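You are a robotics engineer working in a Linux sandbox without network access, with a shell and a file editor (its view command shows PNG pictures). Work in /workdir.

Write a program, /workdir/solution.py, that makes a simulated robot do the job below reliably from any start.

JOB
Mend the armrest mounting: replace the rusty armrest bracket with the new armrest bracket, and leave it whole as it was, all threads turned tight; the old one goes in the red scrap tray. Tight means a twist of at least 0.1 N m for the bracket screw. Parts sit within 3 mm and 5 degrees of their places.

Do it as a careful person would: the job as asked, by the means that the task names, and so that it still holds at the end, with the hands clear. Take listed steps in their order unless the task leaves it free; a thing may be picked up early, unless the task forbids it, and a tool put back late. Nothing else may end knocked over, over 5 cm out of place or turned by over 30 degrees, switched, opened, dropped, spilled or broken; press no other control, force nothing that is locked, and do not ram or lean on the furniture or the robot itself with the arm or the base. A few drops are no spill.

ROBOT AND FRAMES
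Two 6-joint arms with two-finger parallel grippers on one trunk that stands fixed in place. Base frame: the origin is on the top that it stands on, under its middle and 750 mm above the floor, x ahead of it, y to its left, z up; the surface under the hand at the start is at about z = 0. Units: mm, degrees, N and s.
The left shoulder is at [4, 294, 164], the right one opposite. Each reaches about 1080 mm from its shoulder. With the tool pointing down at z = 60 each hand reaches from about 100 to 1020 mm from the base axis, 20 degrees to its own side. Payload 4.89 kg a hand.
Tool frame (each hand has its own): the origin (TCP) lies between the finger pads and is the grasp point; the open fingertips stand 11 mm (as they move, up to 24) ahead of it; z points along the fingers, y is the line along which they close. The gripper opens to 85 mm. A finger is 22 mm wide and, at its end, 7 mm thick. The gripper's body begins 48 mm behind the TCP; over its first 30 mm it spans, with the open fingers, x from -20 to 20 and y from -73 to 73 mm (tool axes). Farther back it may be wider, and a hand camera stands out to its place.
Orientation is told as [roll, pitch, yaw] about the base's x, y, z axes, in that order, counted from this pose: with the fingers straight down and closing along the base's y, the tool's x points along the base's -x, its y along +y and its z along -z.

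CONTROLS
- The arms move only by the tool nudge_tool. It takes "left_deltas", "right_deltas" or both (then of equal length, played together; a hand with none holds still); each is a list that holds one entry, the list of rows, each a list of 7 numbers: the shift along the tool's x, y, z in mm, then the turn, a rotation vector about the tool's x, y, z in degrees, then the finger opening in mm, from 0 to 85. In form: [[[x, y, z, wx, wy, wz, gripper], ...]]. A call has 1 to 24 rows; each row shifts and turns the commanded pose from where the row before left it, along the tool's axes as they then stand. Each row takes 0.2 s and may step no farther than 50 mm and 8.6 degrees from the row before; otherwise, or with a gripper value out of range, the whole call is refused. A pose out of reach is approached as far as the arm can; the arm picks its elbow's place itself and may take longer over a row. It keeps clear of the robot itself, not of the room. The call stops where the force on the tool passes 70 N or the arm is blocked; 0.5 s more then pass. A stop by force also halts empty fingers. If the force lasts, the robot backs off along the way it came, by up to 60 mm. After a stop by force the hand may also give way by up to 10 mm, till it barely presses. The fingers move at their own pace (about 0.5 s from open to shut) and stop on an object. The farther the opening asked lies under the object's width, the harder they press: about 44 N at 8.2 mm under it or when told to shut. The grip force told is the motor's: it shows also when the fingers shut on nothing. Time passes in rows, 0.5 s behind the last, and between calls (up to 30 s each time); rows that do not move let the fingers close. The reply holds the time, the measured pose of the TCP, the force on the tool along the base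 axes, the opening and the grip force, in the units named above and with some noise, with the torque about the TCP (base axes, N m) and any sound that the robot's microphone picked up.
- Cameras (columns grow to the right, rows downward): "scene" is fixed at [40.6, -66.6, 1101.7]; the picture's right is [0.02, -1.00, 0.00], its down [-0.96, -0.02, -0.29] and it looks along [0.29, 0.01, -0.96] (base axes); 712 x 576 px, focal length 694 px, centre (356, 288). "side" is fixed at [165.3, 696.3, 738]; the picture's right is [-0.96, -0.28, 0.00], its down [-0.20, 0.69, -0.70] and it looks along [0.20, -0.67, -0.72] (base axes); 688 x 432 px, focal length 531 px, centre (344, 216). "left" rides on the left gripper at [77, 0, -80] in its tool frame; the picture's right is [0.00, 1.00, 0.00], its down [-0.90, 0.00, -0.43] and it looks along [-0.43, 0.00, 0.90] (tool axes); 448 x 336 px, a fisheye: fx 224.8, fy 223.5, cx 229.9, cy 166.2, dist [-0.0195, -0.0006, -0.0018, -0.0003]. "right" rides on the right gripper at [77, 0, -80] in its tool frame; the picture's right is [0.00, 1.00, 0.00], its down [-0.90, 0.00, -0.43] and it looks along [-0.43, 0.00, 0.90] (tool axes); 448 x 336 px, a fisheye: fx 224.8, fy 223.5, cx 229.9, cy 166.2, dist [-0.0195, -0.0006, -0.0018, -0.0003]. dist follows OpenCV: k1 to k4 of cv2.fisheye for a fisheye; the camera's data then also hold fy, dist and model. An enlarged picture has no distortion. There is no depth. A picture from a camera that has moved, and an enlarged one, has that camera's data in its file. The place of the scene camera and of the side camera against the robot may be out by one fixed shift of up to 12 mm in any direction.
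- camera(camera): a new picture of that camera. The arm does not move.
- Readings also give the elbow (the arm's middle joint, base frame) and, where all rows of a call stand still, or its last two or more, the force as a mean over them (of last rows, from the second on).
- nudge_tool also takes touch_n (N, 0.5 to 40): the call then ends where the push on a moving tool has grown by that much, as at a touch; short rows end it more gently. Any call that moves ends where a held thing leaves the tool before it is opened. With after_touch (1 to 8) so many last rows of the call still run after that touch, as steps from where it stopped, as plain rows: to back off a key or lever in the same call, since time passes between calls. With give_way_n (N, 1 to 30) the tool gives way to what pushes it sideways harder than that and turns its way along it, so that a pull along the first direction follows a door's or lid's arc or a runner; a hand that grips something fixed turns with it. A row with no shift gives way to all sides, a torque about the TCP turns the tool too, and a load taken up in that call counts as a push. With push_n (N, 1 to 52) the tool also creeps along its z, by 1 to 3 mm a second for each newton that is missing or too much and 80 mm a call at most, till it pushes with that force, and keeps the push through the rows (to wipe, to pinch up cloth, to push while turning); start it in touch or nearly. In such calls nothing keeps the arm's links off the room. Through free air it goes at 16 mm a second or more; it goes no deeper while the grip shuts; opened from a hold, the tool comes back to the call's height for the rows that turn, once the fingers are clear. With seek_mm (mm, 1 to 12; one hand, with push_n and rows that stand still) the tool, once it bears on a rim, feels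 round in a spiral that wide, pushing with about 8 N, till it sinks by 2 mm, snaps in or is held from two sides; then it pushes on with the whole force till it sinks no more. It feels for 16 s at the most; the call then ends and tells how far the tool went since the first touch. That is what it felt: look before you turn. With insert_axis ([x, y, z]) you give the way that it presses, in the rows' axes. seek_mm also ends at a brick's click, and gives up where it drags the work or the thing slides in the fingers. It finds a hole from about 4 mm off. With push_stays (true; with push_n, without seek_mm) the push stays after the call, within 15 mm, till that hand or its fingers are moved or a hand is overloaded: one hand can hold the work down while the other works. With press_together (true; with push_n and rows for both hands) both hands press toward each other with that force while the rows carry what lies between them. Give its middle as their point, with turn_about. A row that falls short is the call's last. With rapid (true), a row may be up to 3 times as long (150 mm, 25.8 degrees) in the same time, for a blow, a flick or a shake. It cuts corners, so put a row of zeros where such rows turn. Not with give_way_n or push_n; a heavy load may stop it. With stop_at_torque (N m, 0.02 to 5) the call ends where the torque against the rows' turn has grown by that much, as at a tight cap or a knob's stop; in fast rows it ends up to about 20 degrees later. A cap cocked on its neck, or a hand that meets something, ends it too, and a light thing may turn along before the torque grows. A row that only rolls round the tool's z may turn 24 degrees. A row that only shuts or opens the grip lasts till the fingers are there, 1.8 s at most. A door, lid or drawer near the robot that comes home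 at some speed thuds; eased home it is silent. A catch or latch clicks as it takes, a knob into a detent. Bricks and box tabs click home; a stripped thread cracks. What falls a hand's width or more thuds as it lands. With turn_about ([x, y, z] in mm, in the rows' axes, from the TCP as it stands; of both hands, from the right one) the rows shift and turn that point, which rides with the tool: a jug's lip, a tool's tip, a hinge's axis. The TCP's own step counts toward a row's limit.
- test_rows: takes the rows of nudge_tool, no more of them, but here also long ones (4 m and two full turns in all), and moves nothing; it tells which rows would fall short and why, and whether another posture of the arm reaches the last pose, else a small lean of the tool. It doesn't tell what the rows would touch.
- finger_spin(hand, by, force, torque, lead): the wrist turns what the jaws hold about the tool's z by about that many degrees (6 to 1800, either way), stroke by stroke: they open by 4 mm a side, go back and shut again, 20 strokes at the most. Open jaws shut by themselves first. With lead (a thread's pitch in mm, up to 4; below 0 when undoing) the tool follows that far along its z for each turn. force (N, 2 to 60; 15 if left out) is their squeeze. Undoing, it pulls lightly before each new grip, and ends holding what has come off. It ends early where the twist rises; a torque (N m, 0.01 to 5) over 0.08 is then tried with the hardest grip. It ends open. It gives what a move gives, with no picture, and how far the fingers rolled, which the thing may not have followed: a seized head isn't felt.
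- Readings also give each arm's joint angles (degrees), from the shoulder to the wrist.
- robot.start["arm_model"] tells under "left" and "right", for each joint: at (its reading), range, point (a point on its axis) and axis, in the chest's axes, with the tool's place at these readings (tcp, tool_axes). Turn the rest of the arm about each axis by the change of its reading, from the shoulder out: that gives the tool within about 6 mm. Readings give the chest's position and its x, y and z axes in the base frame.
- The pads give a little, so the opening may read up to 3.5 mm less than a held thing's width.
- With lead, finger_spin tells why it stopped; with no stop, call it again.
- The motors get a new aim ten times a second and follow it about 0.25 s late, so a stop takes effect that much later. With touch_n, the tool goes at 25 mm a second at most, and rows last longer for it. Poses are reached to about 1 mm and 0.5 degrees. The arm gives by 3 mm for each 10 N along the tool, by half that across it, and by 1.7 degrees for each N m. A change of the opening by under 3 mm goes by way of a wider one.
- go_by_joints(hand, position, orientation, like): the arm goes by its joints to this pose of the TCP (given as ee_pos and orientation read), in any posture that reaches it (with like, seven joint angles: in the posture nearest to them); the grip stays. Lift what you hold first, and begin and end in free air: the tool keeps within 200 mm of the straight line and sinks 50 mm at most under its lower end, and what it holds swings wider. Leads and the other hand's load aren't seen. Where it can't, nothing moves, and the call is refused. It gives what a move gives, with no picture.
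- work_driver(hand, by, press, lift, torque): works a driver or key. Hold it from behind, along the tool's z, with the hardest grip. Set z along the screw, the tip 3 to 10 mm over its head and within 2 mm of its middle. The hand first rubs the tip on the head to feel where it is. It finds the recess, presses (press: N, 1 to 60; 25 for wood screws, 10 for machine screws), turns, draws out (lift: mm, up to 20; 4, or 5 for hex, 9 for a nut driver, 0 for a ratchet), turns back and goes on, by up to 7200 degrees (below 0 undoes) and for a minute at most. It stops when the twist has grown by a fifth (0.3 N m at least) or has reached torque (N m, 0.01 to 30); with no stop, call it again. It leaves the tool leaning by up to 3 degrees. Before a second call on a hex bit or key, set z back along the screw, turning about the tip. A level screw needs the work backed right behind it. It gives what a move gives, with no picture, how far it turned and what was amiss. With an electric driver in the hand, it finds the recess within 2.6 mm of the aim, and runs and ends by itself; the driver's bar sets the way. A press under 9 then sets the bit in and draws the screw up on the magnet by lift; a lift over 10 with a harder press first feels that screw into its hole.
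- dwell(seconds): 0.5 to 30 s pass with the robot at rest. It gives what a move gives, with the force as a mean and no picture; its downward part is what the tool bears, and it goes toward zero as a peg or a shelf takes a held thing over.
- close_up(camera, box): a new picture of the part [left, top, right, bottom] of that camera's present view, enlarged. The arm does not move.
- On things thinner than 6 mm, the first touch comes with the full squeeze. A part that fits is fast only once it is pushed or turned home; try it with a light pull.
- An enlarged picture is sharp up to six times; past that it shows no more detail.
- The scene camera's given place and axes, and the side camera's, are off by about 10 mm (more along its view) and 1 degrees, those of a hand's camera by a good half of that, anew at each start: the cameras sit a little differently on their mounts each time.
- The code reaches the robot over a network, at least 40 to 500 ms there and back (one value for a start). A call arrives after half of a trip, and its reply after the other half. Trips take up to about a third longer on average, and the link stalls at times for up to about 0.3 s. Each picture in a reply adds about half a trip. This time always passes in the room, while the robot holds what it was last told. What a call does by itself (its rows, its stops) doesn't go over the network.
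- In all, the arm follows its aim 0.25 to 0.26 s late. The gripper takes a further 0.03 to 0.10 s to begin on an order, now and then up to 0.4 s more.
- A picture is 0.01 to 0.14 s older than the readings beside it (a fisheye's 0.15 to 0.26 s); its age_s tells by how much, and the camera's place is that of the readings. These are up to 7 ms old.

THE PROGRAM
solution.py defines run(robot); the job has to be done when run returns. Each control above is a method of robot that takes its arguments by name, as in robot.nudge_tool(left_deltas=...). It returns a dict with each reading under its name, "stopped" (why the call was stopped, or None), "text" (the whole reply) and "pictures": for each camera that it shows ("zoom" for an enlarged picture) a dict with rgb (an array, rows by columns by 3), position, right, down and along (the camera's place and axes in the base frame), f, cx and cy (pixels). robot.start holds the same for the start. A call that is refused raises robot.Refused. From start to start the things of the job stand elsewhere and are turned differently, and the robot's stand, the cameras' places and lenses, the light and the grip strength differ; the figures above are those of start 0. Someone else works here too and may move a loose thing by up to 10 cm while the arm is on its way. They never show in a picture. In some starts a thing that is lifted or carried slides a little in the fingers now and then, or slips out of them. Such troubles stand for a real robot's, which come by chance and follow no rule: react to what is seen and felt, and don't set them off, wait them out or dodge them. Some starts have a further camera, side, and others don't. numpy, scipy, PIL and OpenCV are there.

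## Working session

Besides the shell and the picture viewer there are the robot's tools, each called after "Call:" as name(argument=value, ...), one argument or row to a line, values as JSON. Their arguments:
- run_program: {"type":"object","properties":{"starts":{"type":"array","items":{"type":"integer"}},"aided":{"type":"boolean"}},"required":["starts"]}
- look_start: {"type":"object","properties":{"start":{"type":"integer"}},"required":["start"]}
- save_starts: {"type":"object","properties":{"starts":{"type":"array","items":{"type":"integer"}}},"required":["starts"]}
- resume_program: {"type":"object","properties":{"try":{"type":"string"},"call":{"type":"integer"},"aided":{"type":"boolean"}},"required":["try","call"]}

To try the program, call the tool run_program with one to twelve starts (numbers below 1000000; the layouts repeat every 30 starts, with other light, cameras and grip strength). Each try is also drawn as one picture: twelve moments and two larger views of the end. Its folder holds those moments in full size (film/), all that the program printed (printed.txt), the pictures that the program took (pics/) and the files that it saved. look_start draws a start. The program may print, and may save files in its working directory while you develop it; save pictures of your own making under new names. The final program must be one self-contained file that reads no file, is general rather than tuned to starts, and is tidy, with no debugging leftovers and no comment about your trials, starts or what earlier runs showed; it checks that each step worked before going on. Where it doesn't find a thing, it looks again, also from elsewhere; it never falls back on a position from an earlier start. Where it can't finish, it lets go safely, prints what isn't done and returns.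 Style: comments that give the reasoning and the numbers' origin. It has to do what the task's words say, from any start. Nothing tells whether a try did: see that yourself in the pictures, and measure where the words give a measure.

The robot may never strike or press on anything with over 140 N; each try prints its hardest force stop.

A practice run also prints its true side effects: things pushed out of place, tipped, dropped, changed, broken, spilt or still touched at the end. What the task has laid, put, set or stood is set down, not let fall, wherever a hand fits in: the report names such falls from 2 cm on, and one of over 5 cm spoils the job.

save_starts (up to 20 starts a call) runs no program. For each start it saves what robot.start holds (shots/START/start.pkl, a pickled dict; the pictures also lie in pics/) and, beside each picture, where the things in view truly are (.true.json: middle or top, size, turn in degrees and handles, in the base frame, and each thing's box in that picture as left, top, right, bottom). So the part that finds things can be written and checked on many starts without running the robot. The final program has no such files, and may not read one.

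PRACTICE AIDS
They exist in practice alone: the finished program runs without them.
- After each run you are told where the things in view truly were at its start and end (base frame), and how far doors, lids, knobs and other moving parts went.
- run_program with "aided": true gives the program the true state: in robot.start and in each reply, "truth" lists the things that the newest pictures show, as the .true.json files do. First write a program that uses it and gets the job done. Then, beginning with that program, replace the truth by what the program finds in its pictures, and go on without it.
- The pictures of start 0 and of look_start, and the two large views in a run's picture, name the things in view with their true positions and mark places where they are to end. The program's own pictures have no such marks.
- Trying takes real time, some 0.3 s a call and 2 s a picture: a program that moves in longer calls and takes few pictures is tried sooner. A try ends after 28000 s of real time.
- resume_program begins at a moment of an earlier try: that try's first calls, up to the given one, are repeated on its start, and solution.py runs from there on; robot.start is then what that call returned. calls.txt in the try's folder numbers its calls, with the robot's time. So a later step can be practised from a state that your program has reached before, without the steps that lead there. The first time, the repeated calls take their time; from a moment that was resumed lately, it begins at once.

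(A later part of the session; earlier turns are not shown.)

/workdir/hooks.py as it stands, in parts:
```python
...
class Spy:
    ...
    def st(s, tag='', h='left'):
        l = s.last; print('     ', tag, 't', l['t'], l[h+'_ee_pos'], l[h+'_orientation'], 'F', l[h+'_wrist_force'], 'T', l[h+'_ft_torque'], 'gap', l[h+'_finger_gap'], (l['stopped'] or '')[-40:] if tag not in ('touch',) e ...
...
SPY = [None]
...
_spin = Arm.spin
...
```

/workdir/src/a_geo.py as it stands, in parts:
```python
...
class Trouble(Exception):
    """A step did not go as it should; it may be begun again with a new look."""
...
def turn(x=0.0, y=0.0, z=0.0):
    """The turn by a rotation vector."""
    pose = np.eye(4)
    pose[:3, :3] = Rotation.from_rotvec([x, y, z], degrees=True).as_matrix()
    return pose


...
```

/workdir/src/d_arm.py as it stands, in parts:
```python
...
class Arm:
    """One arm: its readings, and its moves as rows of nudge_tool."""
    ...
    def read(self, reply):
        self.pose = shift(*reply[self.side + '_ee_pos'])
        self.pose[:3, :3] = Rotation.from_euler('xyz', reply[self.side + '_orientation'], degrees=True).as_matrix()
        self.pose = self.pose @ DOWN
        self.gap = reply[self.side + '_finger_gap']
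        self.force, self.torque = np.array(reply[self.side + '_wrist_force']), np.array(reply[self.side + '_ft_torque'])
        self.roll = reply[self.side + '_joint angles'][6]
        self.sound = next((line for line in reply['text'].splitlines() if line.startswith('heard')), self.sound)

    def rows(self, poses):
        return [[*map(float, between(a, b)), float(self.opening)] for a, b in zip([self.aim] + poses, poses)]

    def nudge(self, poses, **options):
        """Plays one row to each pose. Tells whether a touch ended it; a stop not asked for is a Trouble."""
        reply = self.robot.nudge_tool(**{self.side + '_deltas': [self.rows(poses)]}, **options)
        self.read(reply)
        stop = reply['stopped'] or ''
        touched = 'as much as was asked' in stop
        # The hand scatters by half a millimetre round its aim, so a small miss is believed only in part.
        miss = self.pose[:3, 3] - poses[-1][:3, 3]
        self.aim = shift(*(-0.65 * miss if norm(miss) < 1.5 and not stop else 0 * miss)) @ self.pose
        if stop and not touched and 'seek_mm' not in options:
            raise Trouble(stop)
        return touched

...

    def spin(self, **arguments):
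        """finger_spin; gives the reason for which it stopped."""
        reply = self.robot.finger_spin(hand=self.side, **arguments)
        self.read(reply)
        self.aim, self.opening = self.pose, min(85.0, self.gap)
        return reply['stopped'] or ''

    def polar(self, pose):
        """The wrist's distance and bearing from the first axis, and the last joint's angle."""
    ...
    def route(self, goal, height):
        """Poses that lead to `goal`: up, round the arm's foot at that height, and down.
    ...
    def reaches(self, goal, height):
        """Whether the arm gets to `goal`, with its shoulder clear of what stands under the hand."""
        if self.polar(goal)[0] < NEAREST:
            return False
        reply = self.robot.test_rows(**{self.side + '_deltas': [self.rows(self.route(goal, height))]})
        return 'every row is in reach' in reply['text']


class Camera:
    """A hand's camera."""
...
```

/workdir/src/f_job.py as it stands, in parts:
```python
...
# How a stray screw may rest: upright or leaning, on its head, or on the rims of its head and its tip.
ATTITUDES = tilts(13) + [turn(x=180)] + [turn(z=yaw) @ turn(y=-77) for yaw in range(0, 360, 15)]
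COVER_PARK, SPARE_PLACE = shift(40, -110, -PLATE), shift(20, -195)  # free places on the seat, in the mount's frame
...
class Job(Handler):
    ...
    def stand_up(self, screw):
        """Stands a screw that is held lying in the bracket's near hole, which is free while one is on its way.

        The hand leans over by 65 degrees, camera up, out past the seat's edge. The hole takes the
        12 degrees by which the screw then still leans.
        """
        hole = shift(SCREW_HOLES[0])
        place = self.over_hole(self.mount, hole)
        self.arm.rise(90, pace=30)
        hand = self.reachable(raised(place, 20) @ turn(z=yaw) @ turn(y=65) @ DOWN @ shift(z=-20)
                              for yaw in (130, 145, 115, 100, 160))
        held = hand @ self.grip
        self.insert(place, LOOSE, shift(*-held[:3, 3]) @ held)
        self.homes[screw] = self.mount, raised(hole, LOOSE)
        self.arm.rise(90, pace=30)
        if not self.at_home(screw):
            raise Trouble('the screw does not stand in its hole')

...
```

```bash
cd /workdir; cat src/a_geo.py src/b_shapes.py
```

```text
"""Replace the rusty armrest bracket of a seat by the new one.

Order of work: cover off, screws undone with the electric driver and stood in
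their block, rusty bracket into the red tray, new bracket onto the pins, screws
in, driven home and tried for tightness, cover on.

The left hand does the work; the right one only pushes the driver's bar across.
Every place comes from the left hand's camera: a thing is found by its outline
and colours, then its edge model is fitted to the picture. The same fit tells
how a thing sits in the fingers, so a slide there is allowed for. Lengths are in
mm, angles in degrees, poses are 4 x 4 matrices in the base frame.
"""
from functools import cache

import cv2
import numpy as np
from scipy.optimize import least_squares
from scipy.spatial import ConvexHull
from scipy.spatial.transform import Rotation


class Trouble(Exception):
    """A step did not go as it should; it may be begun again with a new look."""


class Unfinished(Exception):
    """A step has failed too often, and the job cannot go on."""


# --------------------------------------------------------------------- poses

def shift(x=0.0, y=0.0, z=0.0):
    pose = np.eye(4)
    pose[:3, 3] = x, y, z
    return pose


def turn(x=0.0, y=0.0, z=0.0):
    """The turn by a rotation vector."""
    pose = np.eye(4)
    pose[:3, :3] = Rotation.from_rotvec([x, y, z], degrees=True).as_matrix()
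    return pose


def step(six):
    """A shift and a rotation vector, as in a row of nudge_tool, as a pose."""
    return shift(*six[:3]) @ turn(*six[3:])


def between(first, second):
    """The step that leads from one pose to another, in the axes of the first."""
    change = inv(first) @ second
    return np.r_[change[:3, 3], Rotation.from_matrix(change[:3, :3]).as_rotvec(degrees=True)]


def apply(pose, points):
    return np.asarray(points, float) @ pose[:3, :3].T + pose[:3, 3]


def unit(vectors):
    return vectors / (norm(vectors, axis=-1, keepdims=True) + 1e-12)


def wrap(angle):
    return (angle + 180.0) % 360.0 - 180.0


def heading(pose):
    """The turn about the vertical, read from the y axis (a hand's closing line)."""
    return np.degrees(np.arctan2(-pose[0, 1], pose[1, 1]))


def lean(pose):
    """The angle between a thing's z axis and the vertical."""
    return np.degrees(np.arccos(np.clip(pose[2, 2], -1, 1)))


def level(point, yaw=0.0):
    return shift(*point) @ turn(z=yaw)


def raised(pose, by):
    return shift(z=by) @ pose


def at_height(pose, z):
    return raised(pose, z - pose[2, 3])


def crossing(lines):
    """The point nearest to some lines, each given by a point and a unit direction."""
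    across = [np.eye(3) - np.outer(way, way) for _, way in lines]
    return np.linalg.solve(sum(across), sum(a @ point for a, (point, _) in zip(across, lines)))


inv, norm = np.linalg.inv, np.linalg.norm
DOWN = turn(y=180)  # the tool's axes at the orientation [0, 0, 0]


# -------------------------------------------------------------------- shapes

class Solid:
    """A convex body, given by its corners."""

    def __init__(self, corners):
        self.hull = ConvexHull(corners)
        self.planes = np.unique(self.hull.equations.round(6), axis=0)

    def hides(self, points, eye):
        """For which points the line of sight to the eye passes through this body."""
        sight = eye - points
        height = (points + 0.3 * unit(sight)) @ self.planes[:, :3].T + self.planes[:, 3]
        rate = sight @ self.planes[:, :3].T + 1e-9
        enters = np.where(rate < 0, -height / rate, 0).max(axis=-1)
        leaves = np.where(rate > 0, -height / rate, 1).min(axis=-1)
        return np.maximum(enters, 0) < np.minimum(leaves, 1)

    def edges(self):
        """The two ends of each edge and the normals of the two faces that meet in it."""
        hull = self.hull
        for face, neighbours in enumerate(hull.neighbors):
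            for corner, other in enumerate(neighbours):
                normals = hull.equations[[face, other], :3]
                if other > face and normals[0] @ normals[1] < 0.9999:
                    yield (*hull.points[np.delete(hull.simplices[face], corner)], *normals)


class Shape:
    """What a camera can see of a thing.

    solids: its convex parts. marks: closed lines on its faces (holes, print), each
    with the face's normal. patches: points, and the colour that they show from above.
    spacing: the distance between its edge points, which also sets how finely it is searched for.
    tolerance: how far its real edges may lie from these.
    """

    def __init__(self, solids, marks=(), patches=(), spacing=3.0, tolerance=0.4):
        self.solids, self.patches, self.spacing, self.tolerance = solids, patches, spacing, tolerance
        lines = [(*edge, owner) for owner, solid in enumerate(solids) for edge in solid.edges()]
        lines += [(a, b, normal, normal, -1) for loop, normal in marks for a, b in sides(loop)]
        samples = [(point, unit(b - a), front, back, owner, length / spacing)
                   for a, b, front, back, owner in lines for point, length in spread(a, b, spacing)]
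        self.points, self.tangents, self.front, self.back, self.owner, lengths = map(np.array, zip(*samples))
        # Two faces that meet at under 50 degrees show no line, except as an outline.
        self.sharp = (np.sum(self.front * self.back, axis=1) < 0.64) | (self.owner < 0)
        # Marks are flat, so neither shade nor a side face shifts them: they count more.
        self.weights = lengths * np.where(self.owner < 0, 3.0, 1.0)

    def visible(self, eye):
        """The indices of the edge points that an eye (in the shape's frame) sees as edges."""
        sight = unit(eye - self.points)
        front, back = np.sum(sight * self.front, axis=1), np.sum(sight * self.back, axis=1)
        index = np.flatnonzero((front * back < 0) | (self.sharp & (np.minimum(front, back) > 0.1)))
        for owner, solid in enumerate(self.solids):
            index = index[(self.owner[index] == owner) | ~solid.hides(self.points[index], eye)]
        return index


def sides(loop):
    return zip(loop, np.roll(loop, -1, axis=0))


def spread(a, b, spacing):
    """Points along a line, each with the length that it stands for."""
    count = max(1, round(norm(b - a) / spacing))
    return [(a + (b - a) * (k + 0.5) / count, norm(b - a) / count) for k in range(count)]


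def circle(radius, x=0.0, y=0.0, z=0.0, corners=24):
    angles = np.arange(corners) * 2 * np.pi / corners
    return np.column_stack([radius * np.cos(angles), radius * np.sin(angles), 0 * angles]) + [x, y, z]


def oblong(half_x, half_y, y=0.0, z=0.0, rounding=0.0):
    quarters = circle(rounding, corners=12)
    loop = []
    for k, (sx, sy) in enumerate(((1, 1), (-1, 1), (-1, -1), (1, -1))):
        arc = quarters[np.arange(3 * k, 3 * k + 4) % 12] if rounding else quarters[:1]
        loop.append(arc + [sx * (half_x - rounding), y + sy * (half_y - rounding), z])
    return np.vstack(loop)


def box(xs, ys, zs):
    return Solid([(x, y, z) for x in xs for y in ys for z in zs])


def turned(profile, x=0.0):
    """A round body from (radius, z) pairs."""
    return Solid(np.vstack([circle(radius, x, 0, z) for radius, z in profile]))


def dots(xs, ys, z):
    return np.array([(x, y, z) for x in xs for y in ys], float)


def fingertip(gap):
    """How far the fingertips stand ahead of the TCP; they swing on links 57 mm long."""
    return 24.3 - 57 + np.sqrt(57 ** 2 - (gap / 2 - 5.5) ** 2)


def gripper_solids(gap):
    """The parts of the gripper that can get in its own camera's way, in the tool frame."""
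    tip, inner = fingertip(gap), gap / 2
    solids = [box((-38, 38), (-45, 45), (-120, -55))]
    for side in (-1, 1):
        solids.append(box((-11.5, 11.5), (side * (inner + 0.6), side * (inner + 15)), (tip - 40, tip + 0.5)))
        knuckle = dots((-20, 20), (side * (inner + 8), side * (inner + 34)), tip - 34)
        solids.append(Solid(np.vstack([knuckle, dots((-21, 21), (side * 4, side * 70), -70)])))
    return solids


# Colours, as ranges of red/green and of blue/green that hold under any light.
GREY = ((0.85, 1.12), (0.88, 1.3))
WOOD = ((1.08, 1.45), (0.55, 0.85))
RUST = ((1.3, 2.6), (0.6, 1.1))
RED = ((1.9, 20.0), (0.7, 1.5))
GREEN = ((0.02, 0.6), (0.2, 0.9))
YELLOW = ((1.1, 1.7), (0.01, 0.4))
BRASS = ((0.95, 1.3), (0.3, 0.85))

# The parts' sizes, measured in calibrated close pictures. A bracket's frame lies
# in its middle hole on top of the plate, x along the holes, y toward the socket.
# The "mount" is the frame of a bracket that sits on the seat. The cover's frame
# lies in its open underside, that of any other thing in the middle of its top.
UP = np.array([0.0, 0.0, 1.0])
SCREW_HOLES, PIN_HOLES, BLOCK_HOLES = (-66.0, 0.0, 66.0), (-33.0, 33.0), (-34.0, 0.0, 34.0)
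PLATE, PIN_TOP, COVER_HEIGHT, BLOCK_HEIGHT, BLOCK_BORE = 5.0, 11.0, 17.0, 12.0, 7.5
SCREW_LENGTH, HEAD_HEIGHT, THREAD = 15.0, 4.0, 6.5  # THREAD: how far a screw turns in
SOCKET_Y, SOCKET_TOP, SOCKET_BOTTOM = 61.0, 25.0, -17.0
DRIVER_LENGTH, BAR_DEPTH, STAND_BORE = 220.0, 118.0, 64.0
# Heights over the table.
MOUNT_Z, SEAT_Z, REST_Z, TRAY_Z, TRAY_FLOOR, DRIVER_Z, STAND_Z = 75.0, 70.0, 33.0, 25.0, 4.0, 226.0, 70.0
# On a flat top a bracket lies on its plate's far edge and its socket: 12 mm in 72.
LYING = shift(z=8.9) @ turn(x=9.5)

BRACKET_SOLIDS = [box((-88, 88), (-24, 24), (-PLATE, 0)), box((-24, 24), (24, 48), (-PLATE, 0)),
                  box((-24, 24), (48, 74), (SOCKET_BOTTOM, SOCKET_TOP))]


def bracket(colour):
    return Shape(BRACKET_SOLIDS, marks=[(circle(3.9, x), UP) for x in SCREW_HOLES + PIN_HOLES],
                 patches=[(dots(range(-70, 71, 20), (-19, 19), 0), colour),
                          (dots((-15, 0, 15), (30, 38), 0), colour)])


def driver():
    """A yellow body with a black cross on top and a black pad on two sides, its nose and its shaft."""
    rings = [(5.5 * (1 - np.sin(a)), 5.5 * (1 - np.cos(a))) for a in np.radians([0, 30, 60, 85])]
    body = Solid(np.vstack([oblong(20.7 - inset, 20.7 - inset, z=z, rounding=5.51 - inset)
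                            for inset, depth in rings for z in (0.3 - depth, depth - 108.3)]))
    cross = np.vstack([apply(turn(z=90 * k), [(5, -1, 0.4), (5, 1, 0.4), (1, 1, 0.4)]) for k in range(4)])
    pad = np.array([(21.1, 12.85, -30), (21.1, -12.85, -30), (21.1, -12.85, -102), (21.1, 12.85, -102)])
    return Shape([body, turned([(14, -108), (14, -124), (5, -134)]), turned([(3.2, -134), (3.2, -208)])],
                 marks=[(cross, UP)] + [(pad * [side, 1, 1], np.array([side, 0, 0])) for side in (-1, 1)],
                 patches=[(dots((-12, 12), (-12, 12), 0), YELLOW)])


NEW, RUSTY, DRIVER = bracket(GREY), bracket(RUST), driver()
COVER = Shape([box((-84, 84), (-16, 16), (0, COVER_HEIGHT))],
              patches=[(dots(range(-70, 71, 20), (-8, 8), COVER_HEIGHT), GREY)])
COVERED = Shape(BRACKET_SOLIDS + COVER.solids, patches=COVER.patches + RUSTY.patches[1:])
# The bare seat shows its two pins, and three threaded inserts in patches of bare wood.
BARE = Shape([turned([(3, -PLATE), (3, PIN_TOP - 1.5), (1.8, PIN_TOP)], x) for x in PIN_HOLES],
             marks=[(circle(radius, x, z=-PLATE), UP) for x in SCREW_HOLES for radius in (3.6, 5.1)], spacing=2,
             patches=[(np.vstack([circle(8, x, z=-PLATE, corners=4) for x in SCREW_HOLES]), WOOD),
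                      (dots((-45, -22, 22, 45), (-8, 8), -PLATE), GREY)])
BLOCK = Shape([box((-50, 50), (-16, 16), (-BLOCK_HEIGHT, 0))], marks=[(circle(3.9, x), UP) for x in BLOCK_HOLES],
              patches=[(dots((-44, -17, 17, 44), (-9, 9), 0), WOOD)])
TRAY = Shape([Solid(np.vstack([oblong(110, 70, rounding=12), oblong(105, 65, z=-TRAY_Z, rounding=8)]))],
             patches=[(dots((-90, -45, 0, 45, 90), (-50, 0, 50), -12), RED)], spacing=6, tolerance=1.0)
# The stand's frame lies in the electric driver's hole.
STAND = Shape([box((-53, 137), (-35, 35), (-STAND_Z, 0))], marks=[(circle(5.3), UP)], spacing=4,
              patches=[(dots((-40, -20, 20), (-22, 0, 22), 0), WOOD)])
SCREW = Shape([turned([(4.27, 0), (5.5, -1.3), (5.5, -HEAD_HEIGHT)]),
               turned([(2.95, -HEAD_HEIGHT), (2.95, 1.6 - SCREW_LENGTH), (1.6, -SCREW_LENGTH)])],
              marks=[(circle(4.27), UP)], patches=[(circle(3.8, corners=8), BRASS)], spacing=0.45, tolerance=0.15)
```

```bash
cd /workdir; cat src/c_eye.py; cat hooks.py; cat x6.py; cat f.sh
```

```text
# -------------------------------------------------------------------- seeing

def told_pose(data):
    """A camera's pose as its picture's data tell it."""
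    pose = shift(*data['position'])
    pose[:3, :3] = Rotation.from_matrix(np.column_stack([data['right'], data['down'], data['along']])).as_matrix()
    return pose


class Picture:
    """An enlarged (hence pinhole) picture of the hand's camera."""

    def __init__(self, data, tool, gap, mount):
        self.rgb = cv2.GaussianBlur(np.asarray(data['rgb'], np.float32), (0, 0), 0.7)
        self.focal = data['f']
        self.centre = np.array([data['cx'], data['cy']]) - 0.5  # from pixel corners to pixel middles
        self.told = told_pose(data)
        self.screens = [(tool, solid) for solid in gripper_solids(gap)]
        self.remount(mount)

    def remount(self, mount):
        """Corrects the camera's told place by the step `mount`."""
        self.pose = self.told @ step(mount)
        self.eye = self.pose[:3, 3]
        return self

    def behind(self, shape, pose):
        """Notes that this thing hides what lies behind it."""
        self.screens = self.screens + [(pose, solid) for solid in shape.solids]
        return self

    def pixels(self, points):
        local = (points - self.eye) @ self.pose[:3, :3]
        return local[..., :2] / np.maximum(local[..., 2:], 1.0) * self.focal + self.centre

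    def colours(self, pixels, rgb=None):
        """The colours at a 2-D array of pixels; NaN outside the picture."""
        pixels = np.clip(pixels, -9, 9999).astype(np.float32)
        return cv2.remap(self.rgb if rgb is None else rgb, pixels[..., 0], pixels[..., 1],
                         cv2.INTER_LINEAR, borderValue=(np.nan,) * 3)

    def sees(self, points):
        """Which points are in the frame and not behind the gripper or a noted thing."""
        pixels = self.pixels(points)
        seen = np.all((pixels > 3) & (pixels < np.array(self.rgb.shape[1::-1]) - 4), axis=-1)
        for pose, solid in self.screens:
            seen &= ~solid.hides(apply(inv(pose), points), apply(inv(pose), self.eye))
        return seen

    def tint(self, points, colour):
        """How well the picture shows this colour at these points, 0 to 1; NaN if none is seen."""
        points = points[self.sees(points)]
        if not len(points):
            return np.nan
        return float(np.mean(likeness(self.colours(self.pixels(points)[None]), colour)))

    def specks(self, size, count):
        """The lines of sight to the most marked brass-coloured spots, about `size` pixels across.

        Such a spot is brighter or yellower than what lies round it on every side.
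        """
        inner = cv2.GaussianBlur(np.sqrt(self.rgb), (0, 0), size / 4)
        rows, columns = np.indices(inner.shape[:2])
        pixels = np.dstack([columns, rows])
        rises = [inner - self.colours(pixels + offset[:2], inner) for offset in circle(1.1 * size, corners=12)]
        score = np.min([np.maximum(rise[..., 1], 1.5 * (rise[..., 1] - rise[..., 2])) for rise in rises], axis=0)
        score = np.nan_to_num(score) * likeness(inner ** 2, BRASS)
        for _ in range(count):
            pixel = pixels.reshape(-1, 2)[np.argmax(score)]
            if score.max() > 0.4:
                yield self.pose[:3, :3] @ unit(np.r_[pixel - self.centre, self.focal])
            score[norm(pixels - pixel, axis=-1) < 1.5 * size] = 0


def likeness(rgb, colour):
    """1 inside a colour's ranges of red/green and blue/green, fading to 0 within 10 % outside."""
    ratios = np.log((rgb[..., ::2] + 4) / (rgb[..., 1:2] + 4))
    low, high = np.log(colour).T
    return np.clip(1 + np.minimum(ratios - low, high - ratios).min(axis=-1) / 0.1, 0, 1)


class Edges:
    """Where a picture shows the edges of a shape that stands at about `pose`.

    Each visible edge point looks across its edge, `reach` mm to either side, for
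    the most marked change of colour; a near change is preferred to a far one.
    """

    def __init__(self, picture, shape, pose, reach):
        self.picture, self.tolerance = picture, shape.tolerance
        index = shape.visible(apply(inv(pose), picture.eye))
        index = index[picture.sees(apply(pose, shape.points[index]))]
        self.points, self.weight = shape.points[index], shape.weights[index]
        world = apply(pose, self.points)
        pixels = picture.pixels(world)
        self.scale = norm(world - picture.eye, axis=1) / picture.focal  # mm a pixel
        along = unit(picture.pixels(apply(pose, self.points + 0.1 * shape.tangents[index])) - pixels)
        self.across = along @ [[0, 1], [-1, 0]]
        self.found, self.clear = pixels, np.zeros(len(index))
        if not len(index):
            return
        span = max(2.5, reach / np.median(self.scale))
        offsets = np.arange(-np.ceil(2 * span) - 2, np.ceil(2 * span) + 3) / 2
        line = pixels[:, None] + offsets[:, None] * self.across[:, None]
        profile = sum(picture.colours(line + side * along[:, None]) for side in (-1.5, 0, 1.5)) / 3
        # Sensor noise grows with the root of the brightness, so the root evens it out.
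        change = np.nan_to_num(norm(np.sqrt(profile[:, 2:]) - np.sqrt(profile[:, :-2]), axis=-1))
        before, here, after = change[:, :-2], change[:, 1:-1], change[:, 2:]
        offsets = offsets[2:-2]
        marked = here / (here + 0.35) * ((here >= before) & (here > after))
        best = np.arange(len(index)), np.argmax(marked * np.exp(-(offsets / span) ** 2), axis=1)
        bend = np.minimum(before[best] + after[best] - 2 * here[best], -1e-6)
        offset = offsets[best[1]] + np.clip((before[best] - after[best]) / bend / 4, -0.25, 0.25)
        self.found = pixels + offset[:, None] * self.across
        self.clear = np.clip(marked[best] / 0.2 - 0.6, 0, 1)  # grain alone stays under 0.12

    def misses(self, pose):
        """By how many mm the model's edges miss those found."""
        pixels = self.picture.pixels(apply(pose, self.points))
        return np.sum((pixels - self.found) * self.across, axis=1) * self.scale

    def costs(self, pose, slack):
        """The misses, cut down so that a point that took a wrong edge hardly pulls."""
        misses = self.misses(pose) / slack
        return np.sign(misses) * np.sqrt(np.log1p(misses ** 2) * self.clear * self.weight)

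    def agreement(self, pose):
        """The share of the model's visible edges that the picture bears out."""
        hits = np.abs(self.misses(pose)) < np.maximum(self.tolerance, self.scale)
        return np.sum(self.weight * self.clear * hits) / max(15.0, self.weight.sum())


def fit(shape, picture, guess, doubt):
    """The pose near `guess` at which the shape best matches the picture, and how well (0 to 1).

    `doubt` says, in the shape's axes, how far each of the three shifts and three
    turns may be off; 0 holds it fixed.
    """
    doubt, amounts = np.array(doubt, float), np.zeros(6)
    for reach in shape.spacing / np.array([1, 1, 2, 3, 4]):
        edges = Edges(picture, shape, guess @ step(amounts * doubt), reach)
        amounts = least_squares(lambda trial: np.r_[trial, edges.costs(guess @ step(trial * doubt), reach / 3)],
                                amounts, max_nfev=12).x
    pose = guess @ step(amounts * doubt)
    return pose, edges.agreement(pose)


def search(shape, picture, guesses, radius, count, apart=False):
    """The `count` likeliest poses of a shape (if `apart`, each at another place), with scores from 0 to 1.

    Each of the guesses (which differ in turn or height) is tried at every level
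    shift within `radius`. For this the picture is redrawn from straight above,
    once for each height at which the shape has edges or colours.
    """
    middle = guesses[0][:3, 3]
    pixel = norm(picture.eye - middle) / picture.focal
    cell = max(radius / 80, shape.spacing / 2, 1.3 * pixel)
    outline = np.vstack([shape.points] + [points for points, _ in shape.patches])
    extent = max(np.abs(apply(guess, outline) - middle)[:, :2].max() for guess in guesses)
    span, border = int(radius / cell), int(extent / cell) + 2
    ticks = np.arange(-span - border, span + border + 1) * cell
    grid = np.stack(np.meshgrid(ticks, ticks, 0.0, indexing='ij'), axis=-1)[:, :, 0] + middle
    smooth = cv2.GaussianBlur(picture.rgb, (0, 0), 0.4 * cell / pixel)

    @cache
    def view(height):
        colours = picture.colours(picture.pixels(grid + [0, 0, height * cell]), smooth)
        return colours, *np.gradient(np.sqrt(colours), axis=(0, 1))

    @cache
    def evidence(height, kind):
        """A map of a colour (a pair of ranges), or of edges that run one way (an angle)."""
        colours, dx, dy = view(height)
        if isinstance(kind, tuple):
            return np.nan_to_num(likeness(colours, kind)).astype(np.float32)
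        c, s = float(np.cos(np.radians(kind))), float(np.sin(np.radians(kind)))
        change = np.nan_to_num(np.maximum(norm(c * dy - s * dx, axis=-1) - norm(c * dx + s * dy, axis=-1), 0))
        return cv2.GaussianBlur(change / (change + 0.2), (0, 0), 0.7)

    def mean(points, kinds, weights):
        total = np.zeros((2 * span + 1,) * 2, np.float32)
        cells = np.round((points - middle) / cell).astype(int) + [border, border, 0]
        for (i, j, height), kind, weight in zip(cells, kinds, weights):
            total += weight * evidence(height, kind)[i:i + len(total), j:j + len(total)]
        return total / max(sum(weights), 1e-6)

    scores = []
    for guess in guesses:
        index = shape.visible(apply(inv(guess), picture.eye))
        index = index[::len(index) // 120 + 1]
        points, tangents = apply(guess, shape.points[index]), shape.tangents[index] @ guess[:3, :3].T
        sight = points - picture.eye
        tangents = tangents - sight * tangents[:, 2:] / sight[:, 2:]  # as they run on the map
        angles = np.round(np.degrees(np.arctan2(tangents[:, 1], tangents[:, 0])) / 15) % 12 * 15
        score = mean(points, angles, shape.weights[index])
        for points, colour in shape.patches:
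            score *= 0.1 + 0.9 * mean(apply(guess, points), [colour] * len(points), [1] * len(points))
        scores.append(score)
    scores, results = np.array(scores), []
    for _ in range(count):
        k, i, j = np.unravel_index(np.argmax(scores), scores.shape)
        results.append((shift((i - span) * cell, (j - span) * cell) @ guesses[k], float(scores[k, i, j])))
        scores[slice(None) if apart else k, max(i - 6, 0):i + 7, max(j - 6, 0):j + 7] = 0
    return results


def locate(shape, picture, guesses, radius, doubt, least=0.5):
    """The shape's pose near the guesses, or None unless its colours and `least` of its edges show there."""
    best = None
    for guess in guesses[:1] + [hit for hit, _ in search(shape, picture, guesses, radius, 12)]:
        pose, share = fit(shape, picture, guess, doubt)
        tints = [picture.tint(apply(pose, points), colour) for points, colour in shape.patches]
        if share > least and not any(tint < 0.4 for tint in tints):
            best, least = pose, share
        if least > 0.9:
            break
    return best


def calibrate(shape, pictures, poses, height):
    """The step that corrects the camera's told place, and the share of edges that bear it out.

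    `poses` are where each picture alone puts the same unmoved thing. They differ
    only because the camera sits otherwise than told, and the right step makes
    them one, at the thing's known height.
    """
    doubt = np.array([8, 8, 8, 1, 1, 1, 20, 20, 0, 0.3, 0.3, 5.0])
    amounts, first = np.zeros(12), at_height(poses[0], height)
    edge_sets = [Edges(p, shape, pose, 1.0) for p, pose in zip(pictures, poses)]
    for slack in (10, 1, 0.3, 0.2, 0.2):

        def costs(trial):
            for picture in pictures:
                picture.remount((trial * doubt)[:6])
            pose = first @ step((trial * doubt)[6:])
            return np.concatenate([trial * min(1, 0.3 / slack)] + [e.costs(pose, slack) for e in edge_sets])

        amounts = least_squares(costs, amounts, max_nfev=30).x
        mount, pose = (amounts * doubt)[:6], first @ step((amounts * doubt)[6:])
        edge_sets = [Edges(p.remount(mount), shape, pose, min(3.0, 0.6 + slack)) for p in pictures]
    return mount, pose, np.median([edges.agreement(pose) for edges in edge_sets])


# ---------------------------------------------------------------- dev hooks
import pickle, time
np.set_printoptions(precision=1, suppress=True, linewidth=200)
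class Spy:
    def __init__(s, robot):
        s.robot = robot; s.start = robot.start; s.last = robot.start; s.Refused = robot.Refused; s.n = 0; s.calls = 0; s.truth = robot.start.get('truth'); s.tag = ''
        if 'left' not in s.start.get('pictures', {}):
            s.start = dict(s.start, pictures={h: robot.camera(camera=h)['pictures'][h] for h in ('left', 'right')})
        if 'arm_model' not in s.start: s.start['arm_model'] = dict(left=dict(point=[[60, 420, 0]]), right=dict(point=[[60, -420, 0]]))
    def __getattr__(s, name):
        def call(**k):
            r = getattr(s.robot, name)(**k); s.calls += 1
            if 'left_ee_pos' in r: s.last = r
            if name == 'close_up':
                s.n += 1; s.truth = r.get('truth'); p = r['pictures']['zoom']
                d = dict(p, last={a: b for a, b in s.last.items() if a not in ('pictures', 'truth')}, truth=s.truth, mount=MOUNT[0], side=k['camera'])
                d['rgb'] = cv2.imencode('.png', p['rgb'])[1]
                pickle.dump(d, open('p%03d.pkl' % s.n, 'wb'))
            elif name != 'test_rows':
                for l in r['text'].split('\n'):
                    if l.startswith('heard'): print('      >', l, 't', r['t'])
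            return r
        return call
    def st(s, tag='', h='left'):
        l = s.last; print('     ', tag, 't', l['t'], l[h+'_ee_pos'], l[h+'_orientation'], 'F', l[h+'_wrist_force'], 'T', l[h+'_ft_torque'], 'gap', l[h+'_finger_gap'], (l['stopped'] or '')[-40:] if tag not in ('touch',) else '')
MOUNT = [np.zeros(6)]
SPY = [None]
NAMES = {id(v): k for k, v in list(globals().items()) if isinstance(v, Shape)}
def true_poses(shape):
    n = NAMES[id(shape)]; out = []
    for t in SPY[0].truth or []:
        if 'centre' not in t: continue
        c = np.array(t['centre'], float); y = t.get('yaw', 0); m = t['name']
        if (m == 'armrest bracket' and n == 'NEW') or (m == 'rusty armrest bracket' and n in ('RUSTY', 'COVERED')): out.append((c, (0, 25, 4), t))
        if m == 'screw cover' and n == 'COVER': out.append((c, (0, 0, 8.5), t))
        if m == 'screw block' and n == 'BLOCK': out.append((c, (0, 0, -6), t))
        if m == 'red scrap tray' and n == 'TRAY': out.append((c, (0, 0, -12.5), t))
        if m == 'tool block' and n == 'STAND': out.append((c, (42, 0, -35), t))
        if m == 'typist seat' and n == 'BARE': out.append((c, (0, -155, -32), t))
        if m == 'bracket screw' and n == 'SCREW': out.append((c, (0, 0, -7.5), t))
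        if m == 'electric cross screwdriver shaft' and n == 'DRIVER' and t.get('pivot'): out.append((np.array(t['pivot'], float), (0, 0, -220), t))
    return out
_fit = fit; LASTFIT = []
def fit(*a, **k):
    r = _fit(*a, **k); LASTFIT.append(round(float(r[1]), 2)); return r
_locate = locate; LOG = []
def locate(shape, picture, guesses, radius, doubt, *more):
    LASTFIT.clear(); t0 = time.process_time(); pose = _locate(shape, picture, guesses, radius, doubt, *more); n = NAMES[id(shape)]; s = SPY[0]
    LOG.append(dict(n=s.n, shape=n, pose=pose, guesses=guesses, radius=radius, doubt=doubt, screens=[(p, [k for k, v in globals().items() if isinstance(v, Shape) and so in v.solids][:1]) for p, so in picture.screens[5:]]))
    pickle.dump(LOG, open('log.pkl', 'wb'))
    ref = pose if pose is not None else guesses[0]; T = sorted(true_poses(shape), key=lambda o: norm(apply(ref, o[1]) - o[0]))
    e = 'err %s tilt %s/%.0f' % (apply(ref, T[0][1]) - T[0][0], T[0][2].get('tilt'), lean(ref)) if T else ''
    tints = [round(picture.tint(apply(ref, p), c), 1) for p, c in shape.patches]
    print('   p%03d' % s.n, n, 'OK' if pose is not None else 'NONE', ref[:3, 3], '%.1f' % heading(ref), [LASTFIT[0], max(LASTFIT)], tints, e)
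    return pose
_calibrate = calibrate
def calibrate(*a):
    r = _calibrate(*a); MOUNT[0] = r[0]; print('   calib', r[0], r[1][:3, 3], round(r[2], 2)); return r
_nudge = Arm.nudge; MOVES = []
def nudge(self, poses, **o):
    g0 = self.gap; a0 = self.aim; p0 = self.pose
    try: r = _nudge(self, poses, **o)
    except Trouble: SPY[0].st('STOP', self.side); raise
    MOVES.append((self.side, a0, p0, poses[-1], self.pose, len(poses), o, r, SPY[0].last['t'], self.force))
    if r or 'push_n' in o or (len(poses) == 1 and g0 - self.gap > 3): SPY[0].st('touch' if r else 'push' if o else 'grip', self.side)
    return r
Arm.nudge = nudge
_spin = Arm.spin
def spin(self, **a):
    r = _spin(self, **a); SPY[0].st('spin'); print('      ', [l for l in SPY[0].last['text'].split('\n') if l.startswith(('strokes', 'fingers'))]); return r
Arm.spin = spin
_release = Handler.release
def release(self, pose):
    print('      release: off', between(pose, self.arm.pose @ self.grip)); _release(self, pose)
Handler.release = release
_run = run
def run(robot):
    import builtins, io, traceback
    SPY[0] = Spy(robot); f = open('dev.txt', 'w'); P = builtins.print
    def pr(*a, **k):
        text = ' '.join(map(str, a))
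        if not text.startswith(' '): text += '   [t %.0f, call %d]' % (SPY[0].last['t'], SPY[0].calls)
        P(text, file=f, flush=True)
        if not text.startswith((' ', 'done')): P(text[:170])
    globals()['print'] = pr
    try: _run(SPY[0])
    except Exception: pr(' ' + traceback.format_exc()); pr('CRASH', traceback.format_exc().split('\n')[-2])
    pickle.dump(MOVES, open('moves.pkl', 'wb'))
_drive_in = Job.drive_in
def drive_in(self):
    n = len(MOVES); r = _drive_in(self); print('      in:', ' '.join('%.1f/%.0f' % (m[4][2, 3], m[9][2]) for m in MOVES[n:]), 'T', self.arm.torque, r); return r
Job.drive_in = drive_in

def setup(self):
    self.camera.mount = MOUNT[0] = np.array([4.328, 5.696, -1.968, -0.318, 0.248, 0.581])
    self.mount.shape = RUSTY; self.mount.pose = level([305.5, 5.2, 75], 0.1); self.block.pose = level([365.4, 189.7, 12], -89.9)
    self.cover.pose = level([345, -103, 70]); self.way = False
    self.homes = {s: (self.mount, shift(x, 0, LOOSE)) for s, x in zip(self.screws, SCREW_HOLES)}
def drop(self, k, x, y, z, pitch, yaw):
    arm = self.arm; s = self.screws[k]; self.take_screw(s)
    self.go(level([x, y, z], yaw) @ turn(y=pitch) @ DOWN); arm.fingers(19); self.load = None; s.pose = level([x + 20, y + 20, 70]); arm.rise(60, pace=30)
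def steps(self):
    setup(self)
    for k, a in enumerate(((260, -50, 130, 40, 60), (300, 110, 150, 0, 0), (300, 110, 150, -35, -70))):
        yield 'drop', self.drop, k, *a
        yield 'moved', self.move_screw, self.screws[k], self.block, shift(BLOCK_HOLES[k]), PARKED
Job.steps, Job.drop = steps, drop
#!/bin/sh
sed -e 's/  */ /g' -e 's/\[ /[/g' | cut -c1-${1:-140}
```

```bash
cd /workdir; python3 - <<'E'
import re
def sub(f,a,b,n=1):
    s=open(f).read(); assert s.count(a)>=1,(f,a); open(f,'w').write(s.replace(a,b))
sub('src/f_job.py','turn(y=65)','turn(y=60)')
sub('src/f_job.py','leans over by 65 degrees','leans over by 60 degrees')
sub('src/f_job.py','12 degrees by which','15 degrees by which')
sub('src/f_job.py','turn(y=-77)','turn(y=-75)')
sub('src/d_arm.py','''    def spin(self, **arguments):
        """finger_spin; gives the reason for which it stopped."""
        reply = self.robot.finger_spin(hand=self.side, **arguments)
        self.read(reply)
        self.aim, self.opening = self.pose, min(85.0, self.gap)
        return reply['stopped'] or ''

''','')
sub('src/d_arm.py','''        self.force, self.torque = np.array(reply[self.side + '_wrist_force']), np.array(reply[self.side + '_ft_torque'])
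''','''        self.force, self.torque = reply[self.side + '_wrist_force'], reply[self.side + '_ft_torque']
''')
sub('src/d_arm.py','''        reply = self.robot.nudge_tool(**{self.side + '_deltas': [self.rows(poses)]}, **options)
''','''        try:
            reply = self.robot.nudge_tool(**{self.side + '_deltas': [self.rows(poses)]}, **options)
        except self.robot.Refused as refusal:
            raise Trouble(f'a move was refused: {refusal}') from None
''')
sub('src/d_arm.py','''        reply = self.robot.test_rows(**{self.side + '_deltas': [self.rows(self.route(goal, height))]})
        return''','''        try:
            reply = self.robot.test_rows(**{self.side + '_deltas': [self.rows(self.route(goal, height))]})
        except self.robot.Refused:
            return False
        return''')
sub('hooks.py','''_spin = Arm.spin
def spin(self, **a):
    r = _spin(self, **a); SPY[0].st('spin'); print('      ', [l for l in SPY[0].last['text'].split('\\n') if l.startswith(('strokes', 'fingers'))]); return r
Arm.spin = spin
''','')
sub('src/a_geo.py','in, driven home and tried for tightness, cover on.','in and driven tight, cover on.')
E
./mk.sh
```

```text
1479 solution.py
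```

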